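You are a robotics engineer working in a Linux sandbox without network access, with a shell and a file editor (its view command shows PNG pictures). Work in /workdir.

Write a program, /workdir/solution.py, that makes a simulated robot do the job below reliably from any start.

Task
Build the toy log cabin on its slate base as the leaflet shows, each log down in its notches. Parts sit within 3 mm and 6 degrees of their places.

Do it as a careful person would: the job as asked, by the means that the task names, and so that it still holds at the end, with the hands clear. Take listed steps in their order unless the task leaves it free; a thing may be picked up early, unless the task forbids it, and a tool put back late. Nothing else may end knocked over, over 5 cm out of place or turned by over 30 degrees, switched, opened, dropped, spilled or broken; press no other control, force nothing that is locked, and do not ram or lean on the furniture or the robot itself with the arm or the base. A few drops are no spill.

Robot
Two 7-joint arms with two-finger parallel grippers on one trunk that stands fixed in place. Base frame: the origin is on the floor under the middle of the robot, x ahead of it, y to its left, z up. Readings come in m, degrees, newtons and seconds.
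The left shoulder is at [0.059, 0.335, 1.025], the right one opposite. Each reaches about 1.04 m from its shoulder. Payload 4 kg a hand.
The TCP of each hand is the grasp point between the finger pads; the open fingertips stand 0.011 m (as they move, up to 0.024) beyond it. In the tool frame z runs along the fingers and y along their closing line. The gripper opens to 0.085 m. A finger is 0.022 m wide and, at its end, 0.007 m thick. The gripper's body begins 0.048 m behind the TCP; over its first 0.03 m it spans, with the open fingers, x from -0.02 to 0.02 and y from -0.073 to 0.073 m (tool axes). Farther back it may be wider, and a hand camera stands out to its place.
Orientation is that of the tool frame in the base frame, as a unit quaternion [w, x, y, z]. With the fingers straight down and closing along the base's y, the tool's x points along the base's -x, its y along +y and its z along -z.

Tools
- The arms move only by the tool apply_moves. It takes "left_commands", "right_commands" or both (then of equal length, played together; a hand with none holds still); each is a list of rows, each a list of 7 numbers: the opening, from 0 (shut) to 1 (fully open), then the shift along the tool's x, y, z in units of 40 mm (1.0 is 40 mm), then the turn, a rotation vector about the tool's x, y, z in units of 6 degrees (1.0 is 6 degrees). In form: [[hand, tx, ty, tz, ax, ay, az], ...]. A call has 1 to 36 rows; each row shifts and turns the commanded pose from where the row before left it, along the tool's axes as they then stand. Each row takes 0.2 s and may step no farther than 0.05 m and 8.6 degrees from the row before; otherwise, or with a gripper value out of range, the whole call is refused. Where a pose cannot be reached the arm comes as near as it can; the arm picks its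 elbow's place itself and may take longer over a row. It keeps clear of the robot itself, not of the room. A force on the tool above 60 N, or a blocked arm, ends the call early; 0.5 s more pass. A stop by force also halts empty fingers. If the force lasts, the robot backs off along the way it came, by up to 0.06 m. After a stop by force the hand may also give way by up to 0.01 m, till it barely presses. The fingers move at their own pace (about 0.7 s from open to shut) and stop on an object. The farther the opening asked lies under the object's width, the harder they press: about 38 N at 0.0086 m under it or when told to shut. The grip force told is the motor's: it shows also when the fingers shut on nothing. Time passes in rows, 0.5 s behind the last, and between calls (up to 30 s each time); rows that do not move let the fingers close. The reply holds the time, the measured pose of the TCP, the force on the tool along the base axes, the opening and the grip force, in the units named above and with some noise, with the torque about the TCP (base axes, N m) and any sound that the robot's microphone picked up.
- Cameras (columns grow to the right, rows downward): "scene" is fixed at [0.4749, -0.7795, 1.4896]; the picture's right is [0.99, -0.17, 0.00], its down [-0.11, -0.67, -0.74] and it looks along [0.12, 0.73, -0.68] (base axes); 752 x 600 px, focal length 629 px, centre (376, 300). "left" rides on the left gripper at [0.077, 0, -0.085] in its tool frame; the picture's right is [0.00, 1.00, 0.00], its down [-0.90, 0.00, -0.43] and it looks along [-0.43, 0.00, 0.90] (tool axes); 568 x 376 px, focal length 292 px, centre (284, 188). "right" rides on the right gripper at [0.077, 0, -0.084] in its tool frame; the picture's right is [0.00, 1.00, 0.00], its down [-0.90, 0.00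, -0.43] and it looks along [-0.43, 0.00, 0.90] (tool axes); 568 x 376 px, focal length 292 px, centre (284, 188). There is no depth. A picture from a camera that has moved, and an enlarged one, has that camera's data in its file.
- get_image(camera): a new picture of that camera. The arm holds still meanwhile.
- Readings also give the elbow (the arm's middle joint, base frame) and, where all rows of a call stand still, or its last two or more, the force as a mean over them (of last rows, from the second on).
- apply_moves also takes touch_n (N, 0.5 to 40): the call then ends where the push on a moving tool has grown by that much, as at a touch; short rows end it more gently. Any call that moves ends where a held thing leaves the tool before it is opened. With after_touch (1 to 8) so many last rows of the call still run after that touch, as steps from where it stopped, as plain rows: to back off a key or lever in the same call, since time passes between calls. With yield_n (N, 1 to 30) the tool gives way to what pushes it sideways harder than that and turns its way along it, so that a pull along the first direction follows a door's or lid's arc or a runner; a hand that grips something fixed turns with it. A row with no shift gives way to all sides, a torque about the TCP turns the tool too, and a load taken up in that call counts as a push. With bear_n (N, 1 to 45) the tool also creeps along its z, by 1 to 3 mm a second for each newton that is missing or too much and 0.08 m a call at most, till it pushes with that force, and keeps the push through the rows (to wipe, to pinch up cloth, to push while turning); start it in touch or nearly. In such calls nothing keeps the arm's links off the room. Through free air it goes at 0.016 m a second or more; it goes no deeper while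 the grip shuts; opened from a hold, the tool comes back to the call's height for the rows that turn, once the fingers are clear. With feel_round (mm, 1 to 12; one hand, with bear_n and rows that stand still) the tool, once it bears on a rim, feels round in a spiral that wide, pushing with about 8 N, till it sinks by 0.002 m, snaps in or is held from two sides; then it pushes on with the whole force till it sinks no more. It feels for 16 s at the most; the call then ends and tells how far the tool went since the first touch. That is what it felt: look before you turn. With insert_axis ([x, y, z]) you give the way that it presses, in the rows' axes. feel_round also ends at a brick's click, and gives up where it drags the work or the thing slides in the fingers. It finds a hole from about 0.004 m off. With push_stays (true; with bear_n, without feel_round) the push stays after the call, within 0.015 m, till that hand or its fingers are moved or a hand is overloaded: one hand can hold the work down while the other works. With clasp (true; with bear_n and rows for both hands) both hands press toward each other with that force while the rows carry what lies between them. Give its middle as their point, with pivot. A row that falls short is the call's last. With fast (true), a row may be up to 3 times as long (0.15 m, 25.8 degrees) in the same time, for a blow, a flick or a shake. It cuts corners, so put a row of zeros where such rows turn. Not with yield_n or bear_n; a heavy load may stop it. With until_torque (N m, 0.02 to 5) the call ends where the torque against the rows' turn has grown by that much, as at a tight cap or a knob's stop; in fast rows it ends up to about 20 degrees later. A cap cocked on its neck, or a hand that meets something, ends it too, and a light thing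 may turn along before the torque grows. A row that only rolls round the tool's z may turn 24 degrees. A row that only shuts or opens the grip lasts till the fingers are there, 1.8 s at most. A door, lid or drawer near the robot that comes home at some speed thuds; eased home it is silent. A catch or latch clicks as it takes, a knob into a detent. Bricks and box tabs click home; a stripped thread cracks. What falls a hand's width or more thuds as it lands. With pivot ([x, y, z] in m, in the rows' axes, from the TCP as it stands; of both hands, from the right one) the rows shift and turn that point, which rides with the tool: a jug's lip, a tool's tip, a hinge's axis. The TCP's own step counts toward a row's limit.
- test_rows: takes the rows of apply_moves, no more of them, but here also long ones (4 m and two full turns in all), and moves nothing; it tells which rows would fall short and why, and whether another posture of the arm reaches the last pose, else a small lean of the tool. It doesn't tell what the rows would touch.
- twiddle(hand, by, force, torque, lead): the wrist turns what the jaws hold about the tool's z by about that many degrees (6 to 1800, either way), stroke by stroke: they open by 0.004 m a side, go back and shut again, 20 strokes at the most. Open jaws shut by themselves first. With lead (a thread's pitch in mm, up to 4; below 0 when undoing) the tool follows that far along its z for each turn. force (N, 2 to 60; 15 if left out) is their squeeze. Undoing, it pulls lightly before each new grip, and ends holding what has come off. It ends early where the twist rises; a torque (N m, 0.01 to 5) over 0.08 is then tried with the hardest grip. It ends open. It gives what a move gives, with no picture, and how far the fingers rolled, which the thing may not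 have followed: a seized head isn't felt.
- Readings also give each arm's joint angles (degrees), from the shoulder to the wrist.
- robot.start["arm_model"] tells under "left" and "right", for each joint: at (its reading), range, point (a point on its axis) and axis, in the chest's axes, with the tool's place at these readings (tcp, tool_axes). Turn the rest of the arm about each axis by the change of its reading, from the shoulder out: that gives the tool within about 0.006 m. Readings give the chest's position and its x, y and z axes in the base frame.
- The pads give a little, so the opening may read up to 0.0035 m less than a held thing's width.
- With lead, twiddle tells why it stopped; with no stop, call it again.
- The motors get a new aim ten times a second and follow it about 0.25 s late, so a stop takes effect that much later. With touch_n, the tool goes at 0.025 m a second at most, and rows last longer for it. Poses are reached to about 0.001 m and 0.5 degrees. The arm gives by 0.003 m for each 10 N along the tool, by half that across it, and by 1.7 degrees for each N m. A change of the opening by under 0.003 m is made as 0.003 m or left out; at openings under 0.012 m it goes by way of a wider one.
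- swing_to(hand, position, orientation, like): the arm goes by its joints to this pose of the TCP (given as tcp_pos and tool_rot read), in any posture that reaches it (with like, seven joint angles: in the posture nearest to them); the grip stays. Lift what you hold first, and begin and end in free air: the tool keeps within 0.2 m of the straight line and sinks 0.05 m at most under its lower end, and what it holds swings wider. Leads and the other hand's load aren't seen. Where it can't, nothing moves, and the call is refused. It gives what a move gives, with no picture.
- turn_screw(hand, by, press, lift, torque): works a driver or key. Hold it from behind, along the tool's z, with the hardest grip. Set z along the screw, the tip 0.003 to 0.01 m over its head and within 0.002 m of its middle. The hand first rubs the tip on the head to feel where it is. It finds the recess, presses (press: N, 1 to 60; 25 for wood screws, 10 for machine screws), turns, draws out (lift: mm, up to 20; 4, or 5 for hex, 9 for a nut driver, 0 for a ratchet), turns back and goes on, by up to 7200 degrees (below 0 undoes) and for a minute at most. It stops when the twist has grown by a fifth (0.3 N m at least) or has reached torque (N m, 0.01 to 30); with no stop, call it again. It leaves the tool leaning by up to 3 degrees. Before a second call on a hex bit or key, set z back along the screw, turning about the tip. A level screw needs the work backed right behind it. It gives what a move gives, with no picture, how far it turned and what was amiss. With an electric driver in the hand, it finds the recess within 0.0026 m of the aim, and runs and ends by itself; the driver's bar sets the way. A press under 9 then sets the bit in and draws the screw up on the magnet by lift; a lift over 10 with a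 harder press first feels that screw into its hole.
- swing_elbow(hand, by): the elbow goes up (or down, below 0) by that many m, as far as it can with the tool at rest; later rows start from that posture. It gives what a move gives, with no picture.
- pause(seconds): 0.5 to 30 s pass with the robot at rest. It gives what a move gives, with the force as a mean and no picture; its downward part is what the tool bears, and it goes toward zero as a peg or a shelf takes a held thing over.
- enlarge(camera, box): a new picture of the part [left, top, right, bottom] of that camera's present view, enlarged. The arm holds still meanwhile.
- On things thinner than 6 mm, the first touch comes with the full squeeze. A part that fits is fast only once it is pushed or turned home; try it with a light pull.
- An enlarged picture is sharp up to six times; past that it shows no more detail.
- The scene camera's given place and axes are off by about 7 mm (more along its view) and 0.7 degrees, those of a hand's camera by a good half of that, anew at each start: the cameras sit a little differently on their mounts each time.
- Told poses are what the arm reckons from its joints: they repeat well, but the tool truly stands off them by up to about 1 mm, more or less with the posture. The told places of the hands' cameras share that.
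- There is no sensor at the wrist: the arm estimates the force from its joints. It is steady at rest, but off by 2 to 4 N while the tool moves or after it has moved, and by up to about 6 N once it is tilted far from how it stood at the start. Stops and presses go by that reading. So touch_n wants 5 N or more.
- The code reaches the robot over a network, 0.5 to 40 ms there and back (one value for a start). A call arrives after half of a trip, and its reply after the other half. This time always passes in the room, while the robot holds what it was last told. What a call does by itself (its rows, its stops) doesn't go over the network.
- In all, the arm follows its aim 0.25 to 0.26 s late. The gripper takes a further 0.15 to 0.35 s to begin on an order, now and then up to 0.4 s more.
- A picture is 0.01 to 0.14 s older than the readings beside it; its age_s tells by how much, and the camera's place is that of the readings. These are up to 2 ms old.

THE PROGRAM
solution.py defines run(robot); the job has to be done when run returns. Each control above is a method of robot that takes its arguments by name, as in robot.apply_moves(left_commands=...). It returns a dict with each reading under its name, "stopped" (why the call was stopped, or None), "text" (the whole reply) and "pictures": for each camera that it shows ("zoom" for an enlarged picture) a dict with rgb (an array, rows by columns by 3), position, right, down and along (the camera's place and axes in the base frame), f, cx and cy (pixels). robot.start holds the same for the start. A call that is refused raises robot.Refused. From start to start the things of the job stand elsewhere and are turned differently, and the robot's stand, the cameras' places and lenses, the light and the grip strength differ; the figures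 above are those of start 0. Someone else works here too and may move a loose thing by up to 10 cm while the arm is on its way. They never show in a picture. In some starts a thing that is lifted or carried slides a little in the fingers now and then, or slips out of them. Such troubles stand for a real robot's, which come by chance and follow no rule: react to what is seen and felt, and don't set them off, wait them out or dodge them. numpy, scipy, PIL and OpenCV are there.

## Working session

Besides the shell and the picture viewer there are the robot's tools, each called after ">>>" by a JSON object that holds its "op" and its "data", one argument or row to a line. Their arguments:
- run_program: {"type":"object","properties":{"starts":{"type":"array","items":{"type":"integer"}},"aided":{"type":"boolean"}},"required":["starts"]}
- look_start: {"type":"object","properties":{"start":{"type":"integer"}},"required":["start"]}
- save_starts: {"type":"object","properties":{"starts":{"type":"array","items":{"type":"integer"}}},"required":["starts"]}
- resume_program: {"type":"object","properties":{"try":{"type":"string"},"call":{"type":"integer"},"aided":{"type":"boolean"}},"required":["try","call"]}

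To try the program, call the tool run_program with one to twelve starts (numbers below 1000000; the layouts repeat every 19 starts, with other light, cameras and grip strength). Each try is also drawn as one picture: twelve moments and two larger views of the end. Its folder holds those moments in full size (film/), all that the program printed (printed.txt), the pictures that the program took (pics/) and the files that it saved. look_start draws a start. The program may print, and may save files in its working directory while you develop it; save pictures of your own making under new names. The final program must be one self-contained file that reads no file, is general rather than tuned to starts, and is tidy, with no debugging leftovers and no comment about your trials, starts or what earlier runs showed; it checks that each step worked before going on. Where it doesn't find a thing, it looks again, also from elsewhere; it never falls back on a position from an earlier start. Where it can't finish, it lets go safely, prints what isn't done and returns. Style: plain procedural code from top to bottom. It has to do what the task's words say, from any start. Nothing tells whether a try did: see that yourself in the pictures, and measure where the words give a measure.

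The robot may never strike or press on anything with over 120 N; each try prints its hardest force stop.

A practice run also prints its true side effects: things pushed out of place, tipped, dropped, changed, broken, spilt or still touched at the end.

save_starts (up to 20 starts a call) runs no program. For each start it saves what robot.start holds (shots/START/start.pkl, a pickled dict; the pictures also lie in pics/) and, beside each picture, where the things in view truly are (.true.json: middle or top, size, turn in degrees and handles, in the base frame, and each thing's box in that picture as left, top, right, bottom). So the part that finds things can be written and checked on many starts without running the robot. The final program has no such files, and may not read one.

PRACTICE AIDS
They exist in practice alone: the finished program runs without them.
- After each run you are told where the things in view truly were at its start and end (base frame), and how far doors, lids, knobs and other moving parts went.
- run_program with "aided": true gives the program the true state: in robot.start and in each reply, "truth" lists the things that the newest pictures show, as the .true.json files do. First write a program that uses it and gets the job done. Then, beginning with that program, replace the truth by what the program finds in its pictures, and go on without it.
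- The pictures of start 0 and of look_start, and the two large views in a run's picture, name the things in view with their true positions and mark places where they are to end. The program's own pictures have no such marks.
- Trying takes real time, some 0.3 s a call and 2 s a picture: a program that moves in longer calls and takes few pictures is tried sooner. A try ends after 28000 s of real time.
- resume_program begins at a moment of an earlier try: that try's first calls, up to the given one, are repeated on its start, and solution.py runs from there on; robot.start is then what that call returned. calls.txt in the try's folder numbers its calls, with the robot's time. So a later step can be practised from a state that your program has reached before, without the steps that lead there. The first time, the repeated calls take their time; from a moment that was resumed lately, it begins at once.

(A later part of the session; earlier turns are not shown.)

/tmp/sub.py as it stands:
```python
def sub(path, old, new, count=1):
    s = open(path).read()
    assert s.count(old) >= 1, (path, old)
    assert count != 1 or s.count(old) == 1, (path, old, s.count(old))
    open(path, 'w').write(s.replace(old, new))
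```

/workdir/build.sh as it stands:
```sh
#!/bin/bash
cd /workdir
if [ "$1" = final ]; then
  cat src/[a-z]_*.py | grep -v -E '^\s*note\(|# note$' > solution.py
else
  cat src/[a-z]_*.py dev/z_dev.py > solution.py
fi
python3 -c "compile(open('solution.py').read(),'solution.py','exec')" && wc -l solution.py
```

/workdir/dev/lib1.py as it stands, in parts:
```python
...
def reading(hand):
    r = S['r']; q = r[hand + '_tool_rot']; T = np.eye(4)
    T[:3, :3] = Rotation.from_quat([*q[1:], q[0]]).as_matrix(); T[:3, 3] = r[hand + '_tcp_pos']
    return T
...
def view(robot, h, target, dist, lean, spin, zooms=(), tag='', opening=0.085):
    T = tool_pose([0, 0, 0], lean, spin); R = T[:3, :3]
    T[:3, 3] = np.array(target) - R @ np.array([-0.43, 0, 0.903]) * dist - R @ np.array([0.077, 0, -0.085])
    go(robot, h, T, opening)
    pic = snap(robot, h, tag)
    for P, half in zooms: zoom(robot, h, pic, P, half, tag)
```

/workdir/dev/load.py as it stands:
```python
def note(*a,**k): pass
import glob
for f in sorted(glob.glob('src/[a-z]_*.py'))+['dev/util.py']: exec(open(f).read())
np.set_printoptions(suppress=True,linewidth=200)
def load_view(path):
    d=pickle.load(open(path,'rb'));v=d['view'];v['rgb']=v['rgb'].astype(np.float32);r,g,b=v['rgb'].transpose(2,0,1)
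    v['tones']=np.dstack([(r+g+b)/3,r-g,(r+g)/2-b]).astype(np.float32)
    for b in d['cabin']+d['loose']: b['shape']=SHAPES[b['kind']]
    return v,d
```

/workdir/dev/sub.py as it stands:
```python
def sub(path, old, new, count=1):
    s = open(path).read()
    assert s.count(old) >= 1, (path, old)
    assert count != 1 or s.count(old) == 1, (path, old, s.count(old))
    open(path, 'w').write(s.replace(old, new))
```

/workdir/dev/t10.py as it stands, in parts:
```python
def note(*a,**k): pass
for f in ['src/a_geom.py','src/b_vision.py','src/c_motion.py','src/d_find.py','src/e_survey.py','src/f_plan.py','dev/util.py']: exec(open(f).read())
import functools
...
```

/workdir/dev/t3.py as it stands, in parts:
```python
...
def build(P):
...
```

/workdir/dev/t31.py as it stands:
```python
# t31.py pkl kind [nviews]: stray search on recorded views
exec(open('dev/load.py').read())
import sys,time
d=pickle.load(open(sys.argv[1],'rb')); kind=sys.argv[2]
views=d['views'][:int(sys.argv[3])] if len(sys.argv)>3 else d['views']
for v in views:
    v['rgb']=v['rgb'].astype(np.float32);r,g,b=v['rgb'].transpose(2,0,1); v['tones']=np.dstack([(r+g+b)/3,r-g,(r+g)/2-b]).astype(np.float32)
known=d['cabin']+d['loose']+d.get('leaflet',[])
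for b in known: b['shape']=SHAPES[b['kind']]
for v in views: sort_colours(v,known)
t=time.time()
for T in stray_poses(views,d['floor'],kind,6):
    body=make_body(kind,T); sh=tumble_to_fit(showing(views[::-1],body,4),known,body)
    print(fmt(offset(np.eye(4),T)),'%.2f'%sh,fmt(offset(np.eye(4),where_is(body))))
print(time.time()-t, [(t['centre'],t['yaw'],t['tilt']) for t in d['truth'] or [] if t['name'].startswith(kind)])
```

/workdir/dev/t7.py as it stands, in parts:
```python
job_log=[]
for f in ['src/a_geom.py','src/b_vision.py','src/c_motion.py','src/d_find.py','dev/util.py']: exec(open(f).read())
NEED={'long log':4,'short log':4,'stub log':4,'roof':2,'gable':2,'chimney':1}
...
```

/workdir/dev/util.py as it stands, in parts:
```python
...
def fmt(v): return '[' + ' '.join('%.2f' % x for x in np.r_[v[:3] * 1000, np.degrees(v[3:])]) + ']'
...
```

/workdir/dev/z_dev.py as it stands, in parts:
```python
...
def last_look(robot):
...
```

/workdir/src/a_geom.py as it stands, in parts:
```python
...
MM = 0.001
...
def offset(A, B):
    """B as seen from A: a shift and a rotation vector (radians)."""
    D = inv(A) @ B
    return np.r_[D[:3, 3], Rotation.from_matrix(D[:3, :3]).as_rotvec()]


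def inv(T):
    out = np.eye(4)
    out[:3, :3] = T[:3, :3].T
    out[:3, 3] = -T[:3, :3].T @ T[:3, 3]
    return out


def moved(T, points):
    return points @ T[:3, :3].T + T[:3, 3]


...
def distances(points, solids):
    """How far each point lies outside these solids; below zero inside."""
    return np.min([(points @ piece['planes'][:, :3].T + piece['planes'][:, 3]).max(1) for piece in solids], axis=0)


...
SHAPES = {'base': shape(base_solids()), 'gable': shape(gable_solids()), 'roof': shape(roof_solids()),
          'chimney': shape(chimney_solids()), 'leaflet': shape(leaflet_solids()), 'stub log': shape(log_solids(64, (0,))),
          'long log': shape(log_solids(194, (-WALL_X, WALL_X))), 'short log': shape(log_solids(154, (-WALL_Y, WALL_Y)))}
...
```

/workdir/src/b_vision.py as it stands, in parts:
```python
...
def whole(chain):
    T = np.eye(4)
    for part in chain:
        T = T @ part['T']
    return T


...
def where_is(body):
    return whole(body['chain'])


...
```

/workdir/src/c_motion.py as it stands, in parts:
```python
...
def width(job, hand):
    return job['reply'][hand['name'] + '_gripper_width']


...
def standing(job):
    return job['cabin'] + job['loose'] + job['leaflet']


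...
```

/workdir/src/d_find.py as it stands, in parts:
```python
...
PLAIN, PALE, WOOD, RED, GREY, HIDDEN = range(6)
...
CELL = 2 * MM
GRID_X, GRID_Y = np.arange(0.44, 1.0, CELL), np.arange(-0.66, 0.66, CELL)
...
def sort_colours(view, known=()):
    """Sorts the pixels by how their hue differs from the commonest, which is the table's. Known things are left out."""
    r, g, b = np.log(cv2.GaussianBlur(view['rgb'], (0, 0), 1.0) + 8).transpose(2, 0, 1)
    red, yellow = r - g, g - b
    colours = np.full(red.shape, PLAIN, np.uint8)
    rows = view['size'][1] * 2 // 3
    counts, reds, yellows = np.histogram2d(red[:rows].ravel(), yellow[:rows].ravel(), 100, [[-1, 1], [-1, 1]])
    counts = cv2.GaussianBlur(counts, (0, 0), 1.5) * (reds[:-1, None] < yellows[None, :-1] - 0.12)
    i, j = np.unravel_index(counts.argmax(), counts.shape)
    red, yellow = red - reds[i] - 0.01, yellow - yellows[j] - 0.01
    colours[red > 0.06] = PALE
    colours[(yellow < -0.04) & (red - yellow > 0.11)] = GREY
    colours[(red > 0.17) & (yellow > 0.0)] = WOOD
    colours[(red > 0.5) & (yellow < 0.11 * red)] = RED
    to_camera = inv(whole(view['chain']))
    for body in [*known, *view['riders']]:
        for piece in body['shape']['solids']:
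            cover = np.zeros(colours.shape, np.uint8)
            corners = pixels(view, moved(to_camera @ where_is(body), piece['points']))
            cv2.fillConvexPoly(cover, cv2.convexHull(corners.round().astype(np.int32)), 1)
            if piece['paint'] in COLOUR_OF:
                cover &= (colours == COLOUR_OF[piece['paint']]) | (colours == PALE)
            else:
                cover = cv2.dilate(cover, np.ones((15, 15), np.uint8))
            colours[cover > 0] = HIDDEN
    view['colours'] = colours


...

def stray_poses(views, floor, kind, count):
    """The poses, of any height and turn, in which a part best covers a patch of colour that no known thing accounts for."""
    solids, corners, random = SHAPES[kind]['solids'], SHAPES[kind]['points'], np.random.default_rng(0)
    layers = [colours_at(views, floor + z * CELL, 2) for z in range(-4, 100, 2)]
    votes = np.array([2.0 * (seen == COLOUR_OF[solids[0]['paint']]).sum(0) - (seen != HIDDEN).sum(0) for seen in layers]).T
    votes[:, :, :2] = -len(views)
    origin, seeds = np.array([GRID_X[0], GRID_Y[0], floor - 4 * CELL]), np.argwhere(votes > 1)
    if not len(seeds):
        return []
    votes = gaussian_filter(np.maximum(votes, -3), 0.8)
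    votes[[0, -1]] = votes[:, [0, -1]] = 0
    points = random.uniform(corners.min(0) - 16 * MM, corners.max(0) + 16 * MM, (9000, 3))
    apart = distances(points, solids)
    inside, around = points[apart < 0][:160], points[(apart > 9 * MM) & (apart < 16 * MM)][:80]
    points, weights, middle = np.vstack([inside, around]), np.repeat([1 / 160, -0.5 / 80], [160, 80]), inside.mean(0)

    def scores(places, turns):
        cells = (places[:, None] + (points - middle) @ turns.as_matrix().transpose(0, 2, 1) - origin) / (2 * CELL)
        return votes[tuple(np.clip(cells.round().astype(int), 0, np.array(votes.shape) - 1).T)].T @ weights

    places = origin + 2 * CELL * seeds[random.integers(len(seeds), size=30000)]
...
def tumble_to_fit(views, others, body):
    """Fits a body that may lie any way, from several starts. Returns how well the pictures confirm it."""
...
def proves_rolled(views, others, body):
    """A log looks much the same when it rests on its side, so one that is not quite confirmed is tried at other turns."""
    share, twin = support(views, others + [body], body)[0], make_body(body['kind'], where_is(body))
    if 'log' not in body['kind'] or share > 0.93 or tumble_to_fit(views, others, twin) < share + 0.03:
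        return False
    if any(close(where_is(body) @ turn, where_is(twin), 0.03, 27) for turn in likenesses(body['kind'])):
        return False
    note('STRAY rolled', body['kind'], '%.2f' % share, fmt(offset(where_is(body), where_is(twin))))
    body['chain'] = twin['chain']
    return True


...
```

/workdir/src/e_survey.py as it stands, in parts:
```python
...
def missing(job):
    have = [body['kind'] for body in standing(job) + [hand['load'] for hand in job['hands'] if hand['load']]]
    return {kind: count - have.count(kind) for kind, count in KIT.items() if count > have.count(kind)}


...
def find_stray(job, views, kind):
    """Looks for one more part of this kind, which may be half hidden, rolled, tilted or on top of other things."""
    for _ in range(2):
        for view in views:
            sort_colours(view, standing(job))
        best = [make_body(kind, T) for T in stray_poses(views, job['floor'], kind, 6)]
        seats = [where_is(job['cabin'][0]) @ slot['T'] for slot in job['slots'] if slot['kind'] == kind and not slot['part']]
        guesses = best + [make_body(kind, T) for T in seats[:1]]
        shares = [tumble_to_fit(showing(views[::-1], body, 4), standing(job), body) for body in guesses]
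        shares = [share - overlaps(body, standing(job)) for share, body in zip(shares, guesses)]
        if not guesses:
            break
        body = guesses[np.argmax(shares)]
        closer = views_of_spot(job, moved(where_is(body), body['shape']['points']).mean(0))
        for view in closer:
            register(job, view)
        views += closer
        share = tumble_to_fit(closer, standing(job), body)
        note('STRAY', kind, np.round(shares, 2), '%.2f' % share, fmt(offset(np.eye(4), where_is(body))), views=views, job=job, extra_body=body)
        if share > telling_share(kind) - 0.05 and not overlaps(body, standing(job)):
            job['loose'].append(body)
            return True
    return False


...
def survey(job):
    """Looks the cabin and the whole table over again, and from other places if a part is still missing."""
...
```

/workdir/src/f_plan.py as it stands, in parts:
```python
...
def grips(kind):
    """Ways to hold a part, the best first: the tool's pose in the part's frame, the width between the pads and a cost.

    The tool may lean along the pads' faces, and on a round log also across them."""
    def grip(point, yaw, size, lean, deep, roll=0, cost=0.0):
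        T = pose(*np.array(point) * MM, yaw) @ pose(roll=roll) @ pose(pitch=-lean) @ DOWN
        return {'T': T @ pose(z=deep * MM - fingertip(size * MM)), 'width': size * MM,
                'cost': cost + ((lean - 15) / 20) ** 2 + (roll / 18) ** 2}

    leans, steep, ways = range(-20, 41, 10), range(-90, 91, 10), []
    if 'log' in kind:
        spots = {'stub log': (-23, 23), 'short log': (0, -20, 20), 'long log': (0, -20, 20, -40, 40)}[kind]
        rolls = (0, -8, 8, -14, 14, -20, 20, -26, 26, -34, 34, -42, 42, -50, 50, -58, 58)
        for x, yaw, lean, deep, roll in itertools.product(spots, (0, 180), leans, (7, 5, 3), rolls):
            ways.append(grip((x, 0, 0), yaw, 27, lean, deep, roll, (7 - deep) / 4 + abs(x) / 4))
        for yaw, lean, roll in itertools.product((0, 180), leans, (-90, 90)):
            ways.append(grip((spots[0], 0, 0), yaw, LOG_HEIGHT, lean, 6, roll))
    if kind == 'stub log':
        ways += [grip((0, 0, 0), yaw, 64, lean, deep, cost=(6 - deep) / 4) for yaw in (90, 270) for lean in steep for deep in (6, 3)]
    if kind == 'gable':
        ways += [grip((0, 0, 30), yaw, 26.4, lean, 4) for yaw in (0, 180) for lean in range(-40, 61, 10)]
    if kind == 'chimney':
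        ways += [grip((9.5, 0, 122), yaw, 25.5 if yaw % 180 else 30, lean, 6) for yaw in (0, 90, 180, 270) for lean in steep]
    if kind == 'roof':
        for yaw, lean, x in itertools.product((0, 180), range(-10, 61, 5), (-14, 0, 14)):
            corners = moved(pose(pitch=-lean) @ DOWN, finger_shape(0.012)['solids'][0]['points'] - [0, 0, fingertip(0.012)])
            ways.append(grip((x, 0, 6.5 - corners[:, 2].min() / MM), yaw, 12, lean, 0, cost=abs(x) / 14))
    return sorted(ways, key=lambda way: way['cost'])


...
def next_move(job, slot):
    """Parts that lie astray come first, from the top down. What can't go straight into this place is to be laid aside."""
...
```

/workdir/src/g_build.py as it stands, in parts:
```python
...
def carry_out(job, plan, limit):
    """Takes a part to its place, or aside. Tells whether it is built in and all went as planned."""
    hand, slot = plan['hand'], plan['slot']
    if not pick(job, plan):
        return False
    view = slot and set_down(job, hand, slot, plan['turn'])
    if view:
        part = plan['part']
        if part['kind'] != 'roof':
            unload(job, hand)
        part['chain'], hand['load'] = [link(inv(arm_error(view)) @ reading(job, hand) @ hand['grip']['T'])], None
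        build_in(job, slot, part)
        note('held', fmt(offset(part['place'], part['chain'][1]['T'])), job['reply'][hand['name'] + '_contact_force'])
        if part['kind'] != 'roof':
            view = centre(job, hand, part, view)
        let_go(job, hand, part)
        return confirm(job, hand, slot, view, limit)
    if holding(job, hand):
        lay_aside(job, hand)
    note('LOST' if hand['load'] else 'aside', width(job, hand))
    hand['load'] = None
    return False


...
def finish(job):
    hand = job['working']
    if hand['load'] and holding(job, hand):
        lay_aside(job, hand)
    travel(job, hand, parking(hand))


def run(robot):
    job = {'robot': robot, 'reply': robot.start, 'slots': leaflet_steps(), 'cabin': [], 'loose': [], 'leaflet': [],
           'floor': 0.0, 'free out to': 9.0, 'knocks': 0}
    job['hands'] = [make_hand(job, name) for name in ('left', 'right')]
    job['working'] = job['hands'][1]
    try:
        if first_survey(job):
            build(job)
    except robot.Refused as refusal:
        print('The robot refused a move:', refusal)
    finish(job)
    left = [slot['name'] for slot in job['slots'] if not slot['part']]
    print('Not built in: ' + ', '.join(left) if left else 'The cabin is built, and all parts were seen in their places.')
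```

View /workdir/dev/m.png

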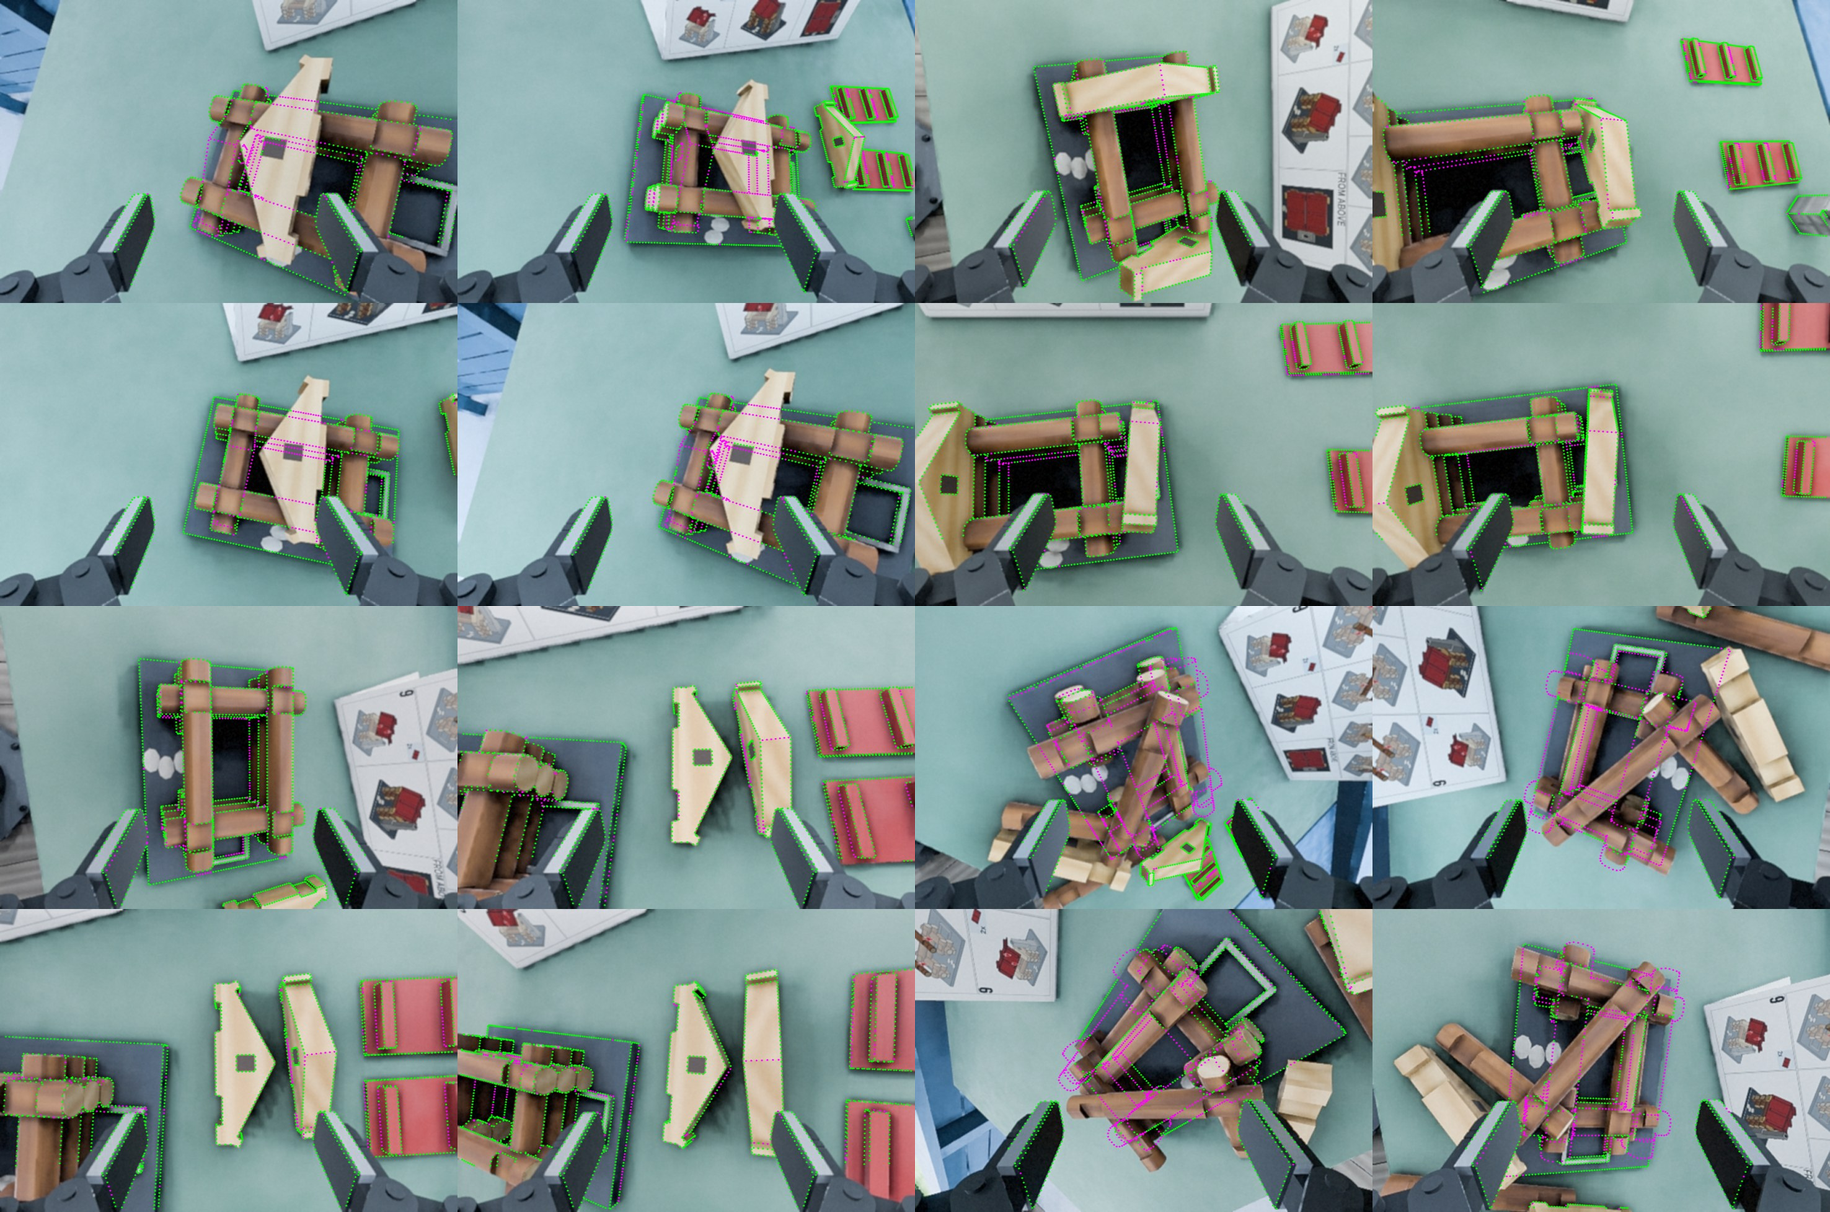

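```bash
cd /workdir && cat > /tmp/e2.py <<'E'
exec(open('dev/sub.py').read())
sub('src/d_find.py', "def stray_poses(views, floor, kind, count):", "def stray_poses(views, floor, known, kind, count):")
sub('src/d_find.py', """    origin, seeds = np.array([GRID_X[0], GRID_Y[0], floor - 4 * CELL]), np.argwhere(votes > 1)
    if not len(seeds):
""", """    origin = np.array([GRID_X[0], GRID_Y[0], floor - 4 * CELL])

    def cells(points):
        return tuple(np.clip(((points - origin) / (2 * CELL)).round().astype(int), 0, np.array(votes.shape) - 1).T)

    for body in known:
        points = random.uniform(body['shape']['points'].min(0), body['shape']['points'].max(0), (40000, 3))
        votes[cells(moved(where_is(body), points[distances(points, body['shape']['solids']) < -2 * MM]))] = -3
    seeds = np.argwhere(votes > 1)
    if not len(seeds):
""")
sub('src/d_find.py', """        cells = (places[:, None] + (points - middle) @ turns.as_matrix().transpose(0, 2, 1) - origin) / (2 * CELL)
        return votes[tuple(np.clip(cells.round().astype(int), 0, np.array(votes.shape) - 1).T)].T @ weights
""", """        return votes[cells(places[:, None] + (points - middle) @ turns.as_matrix().transpose(0, 2, 1))].T @ weights
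""")
sub('src/e_survey.py', "stray_poses(views, job['floor'], kind, 6)", "stray_poses(views, job['floor'], standing(job), kind, 6)")
sub('src/d_find.py', """    if 'log' not in body['kind'] or share > 0.93 or tumble_to_fit(views, others, twin) < share + 0.03:""",
"""    if 'log' not in body['kind'] or not 0.5 < share < 0.93 or tumble_to_fit(views, others, twin) < max(share + 0.03, 0.85):""")
sub('dev/t31.py', "stray_poses(views,d['floor'],kind,6)", "stray_poses(views,d['floor'],known,kind,6)")
E
python3 /tmp/e2.py; ls -la runs/022_start6/v05[78].pkl; python3 dev/t31.py runs/022_start6/v057.pkl gable 12;  python3 dev/t31.py runs/022_start6/v057.pkl gable; python3 dev/t31.py runs/022_start1/v058.pkl gable 12; python3 dev/t31.py runs/021_start33/v019.pkl 'short log' 12
```

```text
ls: cannot access 'runs/022_start6/v05[78].pkl': No such file or directory
Traceback (most recent call last):
  File "/workdir/dev/t31.py", line 4, in <module>
    d=pickle.load(open(sys.argv[1],'rb')); kind=sys.argv[2]
                  ~~~~^^^^^^^^^^^^^^^^^^
FileNotFoundError: [Errno 2] No such file or directory: 'runs/022_start6/v057.pkl'
Traceback (most recent call last):
  File "/workdir/dev/t31.py", line 4, in <module>
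    d=pickle.load(open(sys.argv[1],'rb')); kind=sys.argv[2]
                  ~~~~^^^^^^^^^^^^^^^^^^
FileNotFoundError: [Errno 2] No such file or directory: 'runs/022_start6/v057.pkl'
Traceback (most recent call last):
  File "/workdir/dev/t31.py", line 4, in <module>
    d=pickle.load(open(sys.argv[1],'rb')); kind=sys.argv[2]
                  ~~~~^^^^^^^^^^^^^^^^^^
FileNotFoundError: [Errno 2] No such file or directory: 'runs/022_start1/v058.pkl'
Traceback (most recent call last):
  File "/workdir/dev/t31.py", line 4, in <module>
    d=pickle.load(open(sys.argv[1],'rb')); kind=sys.argv[2]
                  ~~~~^^^^^^^^^^^^^^^^^^
FileNotFoundError: [Errno 2] No such file or directory: 'runs/021_start33/v019.pkl'
```

```bash
cd /workdir && ls -laS runs/022_start6 | head -5; ls runs/022_start6 | grep -E 'v05|v06' | tr '\n' ' '; echo; ls runs/021_start33 | grep -E 'v01[5-9]' | tr '\n' ' '; du -sh runs; ls runs/022_start6/state* | tail -12 | tr '\n' ' '; cat dev/resume.py; grep -E 'STATE' runs/022_start6/notes.txt | sed -n '13,16p'; grep -E 'STATE' runs/022_start3/notes.txt | tail -4;  grep -E 'STATE' runs/022_start13/notes.txt | tail -5
```

```text
total 125928
-rw-r--r--  1 agent agent 8327987 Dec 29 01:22 v072.pkl
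-rw-r--r--  1 agent agent 8327651 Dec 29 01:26 v076.pkl
-rw-r--r--  1 agent agent 8327645 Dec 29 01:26 v077.pkl
-rw-r--r--  1 agent agent 8327493 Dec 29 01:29 v082.pkl
v050.jpg v050.pkl v051.jpg v051.pkl v052.jpg v052.pkl v053.jpg v053.pkl v054.jpg v054.pkl v055.jpg v055.pkl v056.jpg v056.pkl v057.jpg v058.jpg v059.jpg v060.jpg v061.jpg v062.jpg v063.jpg v063.pkl v064.jpg v065.jpg v066.jpg v067.jpg v068.jpg v069.jpg 
v015.jpg v015.pkl v016.jpg v017.jpg v018.jpg v018.pkl v019.jpg 2.5G	runs
runs/022_start6/state0155.pkl runs/022_start6/state0172.pkl runs/022_start6/state0191.pkl runs/022_start6/state0209.pkl runs/022_start6/state0225.pkl runs/022_start6/state0346.pkl runs/022_start6/state0469.pkl runs/022_start6/state0582.pkl runs/022_start6/state0627.pkl runs/022_start6/state0666.pkl runs/022_start6/state0703.pkl runs/022_start6/state0742.pkl # usage: resume.py run call [body.py] -> solution.py that goes on from that state
import sys, base64, zlib, glob
blob=base64.b64encode(zlib.compress(open('runs/%s/state%04d.pkl'%(sys.argv[1],int(sys.argv[2])),'rb').read())).decode()
src=''.join(open(f).read() for f in sorted(glob.glob('src/[a-z]_*.py'))+['dev/z_dev.py'])
src+='\nimport base64,zlib\nJOB=pickle.loads(zlib.decompress(base64.b64decode(%r)))\n'%blob
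src+='''
def go(job):
    build(job); finish(job); last_look(job['robot'])
def run(robot):
    job=JOB; job['robot']=Spy(robot); job['reply']=robot.start; NOTES['job']=job; NOTES['calls']=%d
    go(job)
    note('END', 'cpu %%.0f' %% time.process_time())
'''%int(sys.argv[2])
if len(sys.argv)>3: src+=open(sys.argv[3]).read()
compile(src,'s','exec'); open('solution.py','w').write(src)
 403 ~STATE left gable call 225
 691 ~STATE left gable call 346
 972 ~STATE left gable call 469
1311 ~STATE upper left short log call 582
 506 ~STATE right gable call 272
 597 ~STATE right gable call 311
 647 ~STATE right gable call 337
 704 ~STATE right gable call 363
 405 ~STATE left gable call 214
 499 ~STATE left gable call 254
 526 ~STATE right gable call 272
 576 ~STATE right gable call 298
 634 ~STATE right gable call 324
```

```bash
cd /workdir && sed -n '224,236p' runs/022_start6/calls.txt | cut -c1-110; cat > dev/x_after.py <<'E'
def go(job):
    for hand in job['hands']:
        hand['aim'] = reading(job, hand); hand['load'] = None
    job['working'] = max(job['hands'], key=lambda h: -abs(h['aim'][1, 3]))
    survey(job)
    if ONLY: return
    build(job); finish(job); last_look(job['robot'])
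ONLY = True
E
python3 dev/resume.py 022_start6 225 dev/x_after.py
```

```text
224 402.7 s apply_moves
225 402.7 s get_image
226 408.9 s apply_moves
227 408.9 s get_image
228 410.4 s apply_moves
229 412.5 s apply_moves
230 414.4 s apply_moves
231 418.1 s apply_moves
232 419.1 s pause
233 421.8 s apply_moves
234 421.8 s get_image
235 425.0 s apply_moves
236 425.0 s get_image
```

>>> {"op": "resume_program", "data": {
  "try": "022_start6",
  "call": 232,
  "aided": true
}}

```text
start 6: the program ran to its end; ended at 695 s after 114 calls; force stops 0; side effects: none; picture: runs/023_start6/film.png
truly, at the start (base frame, m): slate base middle [0.717, 0.035, 0.754], turned -101.0 degrees; long log middle [0.734, 0.455, 0.752], turned -4.0 degrees; stub log middle [0.559, 0.196, 0.752], turned -76.0 degrees; stub log middle [0.539, 0.069, 0.752], turned -86.0 degrees; short log middle [0.557, 0.338, 0.752], turned -87.0 degrees; short log middle [0.629, 0.311, 0.752], turned -84.0 degrees; long log middle [0.807, 0.339, 0.752], turned -2.0 degrees; stub log middle [0.551, -0.018, 0.752], turned -66.0 degrees; stub log middle [0.551, -0.118, 0.752], turned -82.0 degrees; short log middle [0.55, -0.258, 0.752], turned -79.0 degrees; short log middle [0.615, -0.265, 0.752], turned -91.0 degrees; long log middle [0.785, 0.281, 0.752], turned -2.0 degrees; long log middle [0.78, 0.227, 0.752], turned -3.0 degrees; gable middle [0.717, -0.154, 0.768], turned 3.0 degrees; gable middle [0.754, -0.202, 0.768], turned 1.0 degrees; chimney middle [0.576, -0.39, 0.811], turned 4.0 degrees
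truly, at the end (base frame, m): slate base middle [0.717, 0.035, 0.754], turned -101.0 degrees; long log middle [0.675, 0.059, 0.816], turned -101.0 degrees; stub log middle [0.689, 0.122, 0.768], turned -102.0 degrees; stub log middle [0.689, 0.123, 0.792], turned -101.0 degrees; short log middle [0.733, 0.114, 0.804], turned -11.0 degrees; short log middle [0.733, 0.113, 0.78], turned -11.0 degrees; long log middle [0.764, 0.041, 0.816], turned -101.0 degrees; stub log middle [0.663, -0.005, 0.768], turned -101.0 degrees; stub log middle [0.663, -0.004, 0.792], turned -102.0 degrees; short log middle [0.707, -0.014, 0.78], turned -11.0 degrees; short log middle [0.707, -0.014, 0.804], turned -12.0 degrees; long log middle [0.764, 0.041, 0.792], turned -101.0 degrees; long log middle [0.764, 0.041, 0.768], turned -101.0 degrees; gable middle [0.732, 0.062, 0.84], turned -8.0 degrees; gable middle [0.754, -0.202, 0.768], turned 1.0 degrees; chimney middle [0.576, -0.39, 0.811], turned 4.0 degrees
```

```bash
cd /workdir && dev/brief.sh 023_start6; ls -la runs/023_start6/v001.pkl; cat > dev/t33.py <<'E'
exec(open('dev/load.py').read())
import sys
from PIL import Image
d=pickle.load(open(sys.argv[1],'rb')); views=d['views']
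for v in views: v['rgb']=v['rgb'].astype(np.float32)
known=d['cabin']+d['loose']+d.get('leaflet',[])
for b in known: b['shape']=SHAPES[b['kind']]
pal=np.array([[0,120,0],[255,255,255],[230,140,0],[255,0,0],[90,90,255],[30,30,30]],np.uint8)
ims=[]
for k in map(int,sys.argv[2:]):
    v=views[k]; sort_colours(v,known); ims.append(np.vstack([v['rgb'].astype(np.uint8),pal[v['colours']]]))
Image.fromarray(np.hstack(ims)).save('dev/m.png'); print(len(views))
E
python3 dev/t33.py runs/023_start6/v001.pkl 1 9 13
```

```text
== 023_start6
     469 survey {'gable': 1} 0.7404

     494 STRAY gable [-0.81 -0.73 -0.8  -0.79 -0.77 -0.78 -0.59] 0.57 [734.2 117.3 785.1 5.1 0.2 -11.1] #1
     512 STRAY gable [-0.72 -0.76 -0.81 -0.73 -0.74 -0.8  -0.67] 0.42 [732.7 116.4 794.4 4.5 8.3 -11.0] #2
     561 survey {'gable': 1} 0.7405
     588 STRAY gable [-0.77 -0.66 -0.82 -0.71 -0.79 -0.82 -0.61] 0.45 [732.3 117.4 792.0 5.8 9.2 -11.1] #3
     604 STRAY gable [-0.8  -0.76 -0.76 -0.77 -0.77 -0.81 -0.59] 0.42 [733.5 116.7 792.8 5.5 7.2 -11.2] #4
     654 survey {'gable': 1} 0.7405
     678 STRAY gable [-0.76 -0.72 -0.77 -0.77 -0.75 -0.78 -0.69] 0.51 [733.9 117.0 785.1 4.4 0.1 -11.2] #5
     695 STRAY gable [-0.77 -0.72 -0.78 -0.7  -0.8  -0.72 -0.59] 0.41 [732.4 116.8 792.7 5.4 7.9 -11.0] #6
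     695 END cpu 88
-rw-r--r-- 1 agent agent 10407989 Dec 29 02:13 runs/023_start6/v001.pkl
15
```

View /workdir/dev/m.png

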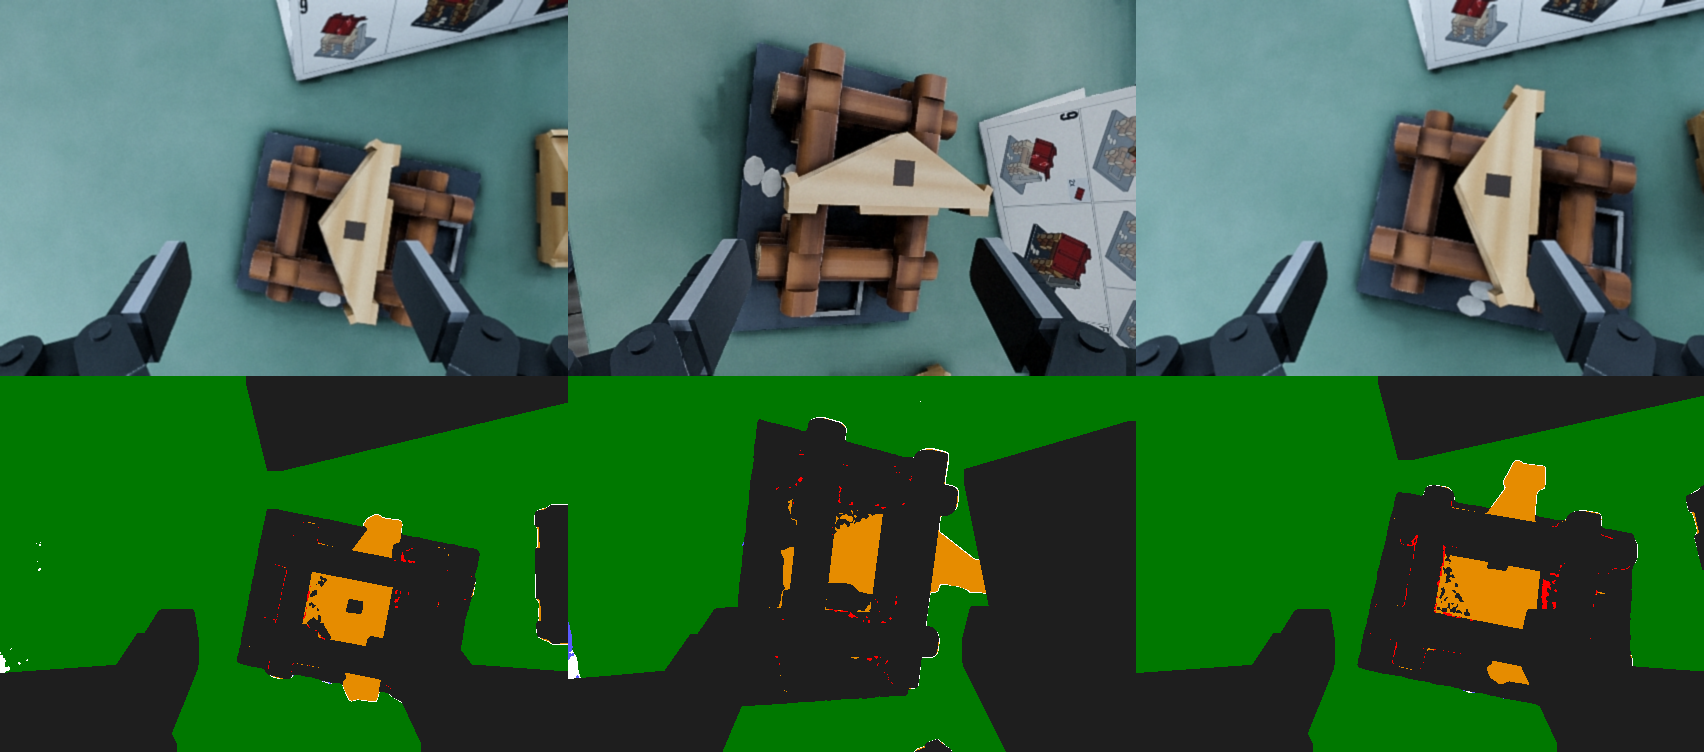

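```bash
cd /workdir && cat > /tmp/e3.py <<'E'
exec(open('dev/sub.py').read())
sub('src/d_find.py', """    to_camera = inv(whole(view['chain']))
    for body in [*known""", """    table = np.median(g[:rows][colours[:rows] == PLAIN])
    colours[(colours == WOOD) & (r < table - 1.0)] = HIDDEN
    to_camera = inv(whole(view['chain']))
    for body in [*known""")
E
python3 /tmp/e3.py; python3 dev/t31.py runs/023_start6/v001.pkl gable 12;  python3 dev/t31.py runs/023_start6/v001.pkl gable; python3 dev/t33.py runs/023_start6/v001.pkl 1 9 13
```

```text
[714.13 32.46 804.97 -86.88 63.58 36.02] 0.25 [716.35 31.35 803.85 -90.70 58.72 39.46]
[710.11 84.45 823.03 58.57 -98.25 81.77] 0.22 [706.94 92.78 827.66 65.90 -105.38 84.38]
[709.87 34.27 801.09 -73.82 65.76 25.37] 0.26 [710.77 33.05 802.51 -77.35 58.43 26.59]
[716.38 83.97 825.12 47.58 -106.92 65.62] 0.33 [706.87 95.05 829.09 61.59 -107.00 67.08]
[705.53 82.70 819.71 65.18 -85.63 99.22] 0.24 [702.84 81.88 821.47 59.94 -91.36 100.88]
[724.67 36.42 808.47 -99.25 52.37 52.35] 0.27 [724.87 32.80 812.98 -104.55 52.15 50.57]
6.195013761520386 [([0.732, 0.062, 0.84], -8.0, 90), ([0.754, -0.202, 0.768], 1.0, 0)]
[714.58 33.02 806.67 -84.00 65.96 34.73] 0.25 [716.57 32.30 802.26 -86.81 59.75 33.45]
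[708.76 36.55 805.43 -65.39 65.63 28.54] 0.26 [713.55 43.68 803.14 -51.71 57.29 26.33]
[724.63 34.91 805.33 -98.02 57.81 51.83] 0.23 [727.51 30.10 807.21 -104.33 62.74 53.27]
[705.23 34.72 805.57 -68.11 76.52 16.19] 0.27 [701.55 33.03 803.25 -65.53 76.57 8.22]
[729.19 35.87 804.93 -111.21 63.77 57.93] 0.21 [732.89 32.57 800.17 -113.47 64.97 57.39]
[713.10 30.54 797.08 -81.66 84.33 24.56] 0.33 [711.92 25.09 800.13 -80.25 86.34 16.23]
6.828280448913574 [([0.732, 0.062, 0.84], -8.0, 90), ([0.754, -0.202, 0.768], 1.0, 0)]
15
```

View /workdir/dev/m.png

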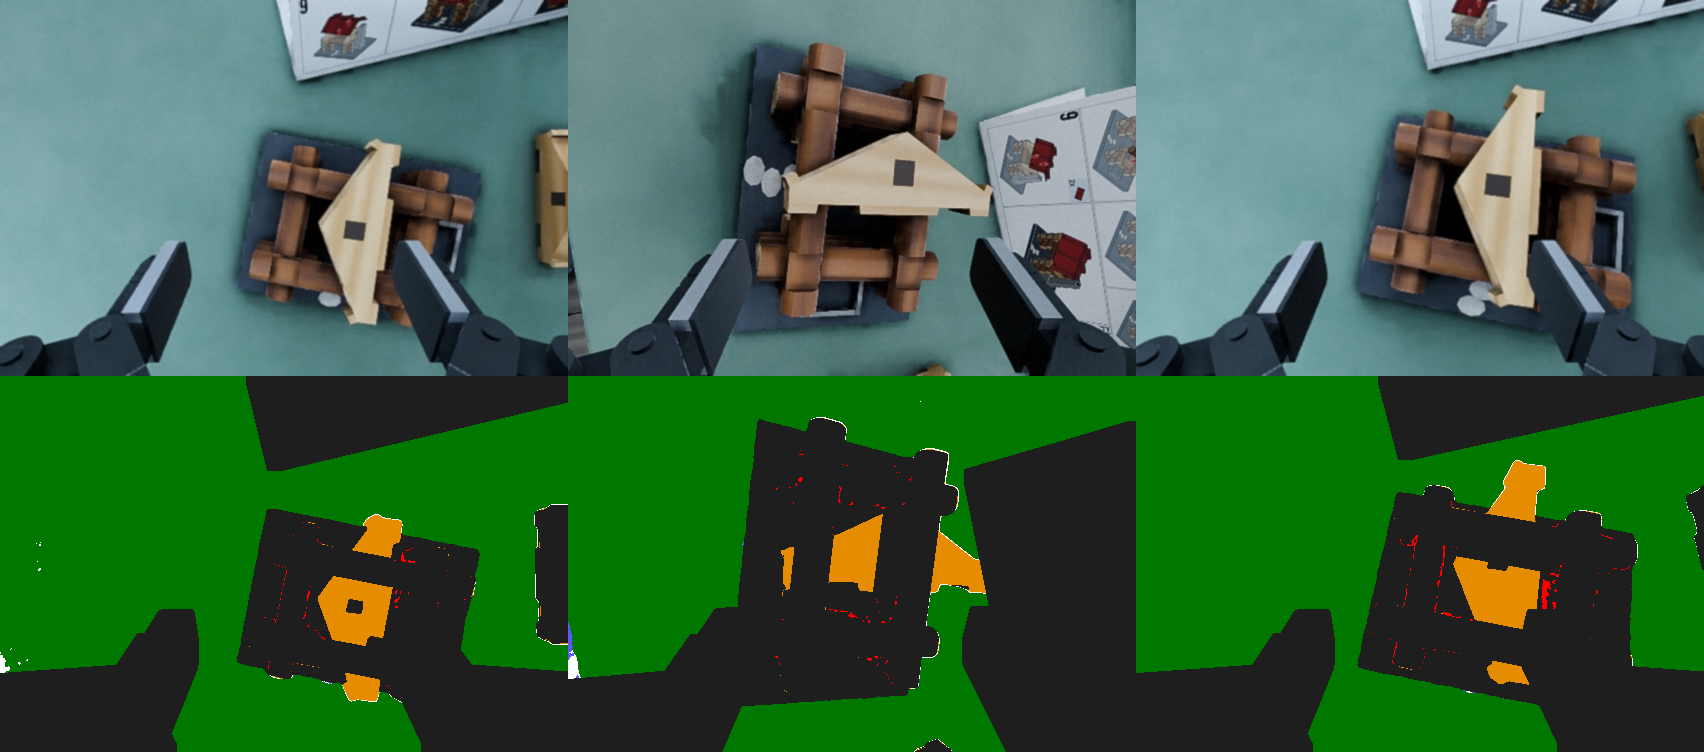

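```bash
cd /workdir && cat > /tmp/e4.py <<'E'
exec(open('dev/sub.py').read())
sub('src/f_plan.py', """        ways += [grip((0, 0, 30), yaw, 26.4, lean, 4) for yaw in (0, 180) for lean in range(-40, 61, 10)]
""", """        spots = [(0, 0, 30)] + [(side * x, 0, 40 - 0.45 * x) for x in (0.1, 20, 40, 55) for side in (-1, 1)]
        for spot, yaw, lean in itertools.product(spots, (0, 180), steep):
            ways.append(grip(spot, yaw, 26.4, lean, 4, cost=abs(spot[0]) / 5 + 3 * (spot[0] != 0)))
""")
sub('src/g_build.py', """    note('LOST' if hand['load'] else 'aside', width(job, hand))
    hand['load'] = None
""", """    note('LOST' if hand['load'] else 'aside', width(job, hand))
    job['fallen'], hand['load'] = bool(hand['load']), None
""")
sub('src/g_build.py', """        survey(job)


def finish""", """        survey(job)
        if job['fallen'] and missing(job):
            print('A part has fallen and cannot be found. It may lie on the cabin, where the hand would sweep it along.')
            return
        job['fallen'] = False


def finish""")
sub('src/g_build.py', "'knocks': 0}", "'knocks': 0, 'fallen': False}")
E
python3 /tmp/e4.py; cat > dev/t34.py <<'E'
exec(open('dev/load.py').read())
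import sys,time
job=pickle.load(open(sys.argv[1],'rb'))
slot=next(s for s in job['slots'] if not s['part']); t=time.time()
p=next_move(job,slot); print(time.time()-t, slot['name'], p and (p['hand']['name'],p['cost'],p['note'],p['slot'] is not None, fmt(offset(np.eye(4),p['grip']))))
E
grep -q "def fmt" dev/util.py; python3 dev/t34.py runs/022_start3/state0311.pkl;  python3 dev/t34.py runs/022_start3/state0272.pkl
```

```text
0.1540663242340088 right gable ('right', np.float64(5.68422630405866), (array([2.8, 6. , 6. ]), array([ 0.74, -0.06,  0.85,  9.51,  3.69, -3.94]), array([ 0.7 , -0.01,  0.87, 39.74,  4.55,  6.53])), True, '[-12.63 0.00 55.13 169.14 -0.00 61.56]')
0.10191226005554199 right gable ('right', np.float64(0.9477459857705471), (array([6., 6., 6.]), array([  0.81,  -0.21,   0.79,  19.5 ,  -4.44, -12.83]), array([ 0.7 , -0.01,  0.86, 19.87,  2.28,  6.54])), True, '[6.77 -0.00 48.61 -0.00 -160.00 -0.00]')
```

```bash
cd /workdir && python3 - <<'E'
exec(open('dev/sub.py').read())
sub('src/f_plan.py', """        spots = [(0, 0, 30)] + [(side * x, 0, 40 - 0.45 * x) for x in (0.1, 20, 40, 55) for side in (-1, 1)]
        for spot, yaw, lean in itertools.product(spots, (0, 180), steep):
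            ways.append(grip(spot, yaw, 26.4, lean, 4, cost=abs(spot[0]) / 5 + 3 * (spot[0] != 0)))
""", """        for x, up, yaw, lean in itertools.product((0, -20, 20, -40, 40, -55, 55), (0, 10), (0, 180), steep):
            ways.append(grip((x, 0, 30 - abs(x) / 3 + up), yaw, 26.4, lean, 4, cost=abs(x) / 4 + up / 3))
""")
E
python3 dev/t34.py runs/022_start3/state0311.pkl; ./build.sh
```

```text
0.1213369369506836 right gable ('right', np.float64(5.999719423484656), (array([2.8, 6. , 6. ]), array([ 0.74, -0.06,  0.85,  9.51,  3.69, -3.94]), array([ 0.7 , -0.01,  0.87, 39.74,  4.55,  6.53])), True, '[-12.73 0.00 55.17 169.14 -0.00 61.56]')
1655 solution.py
```

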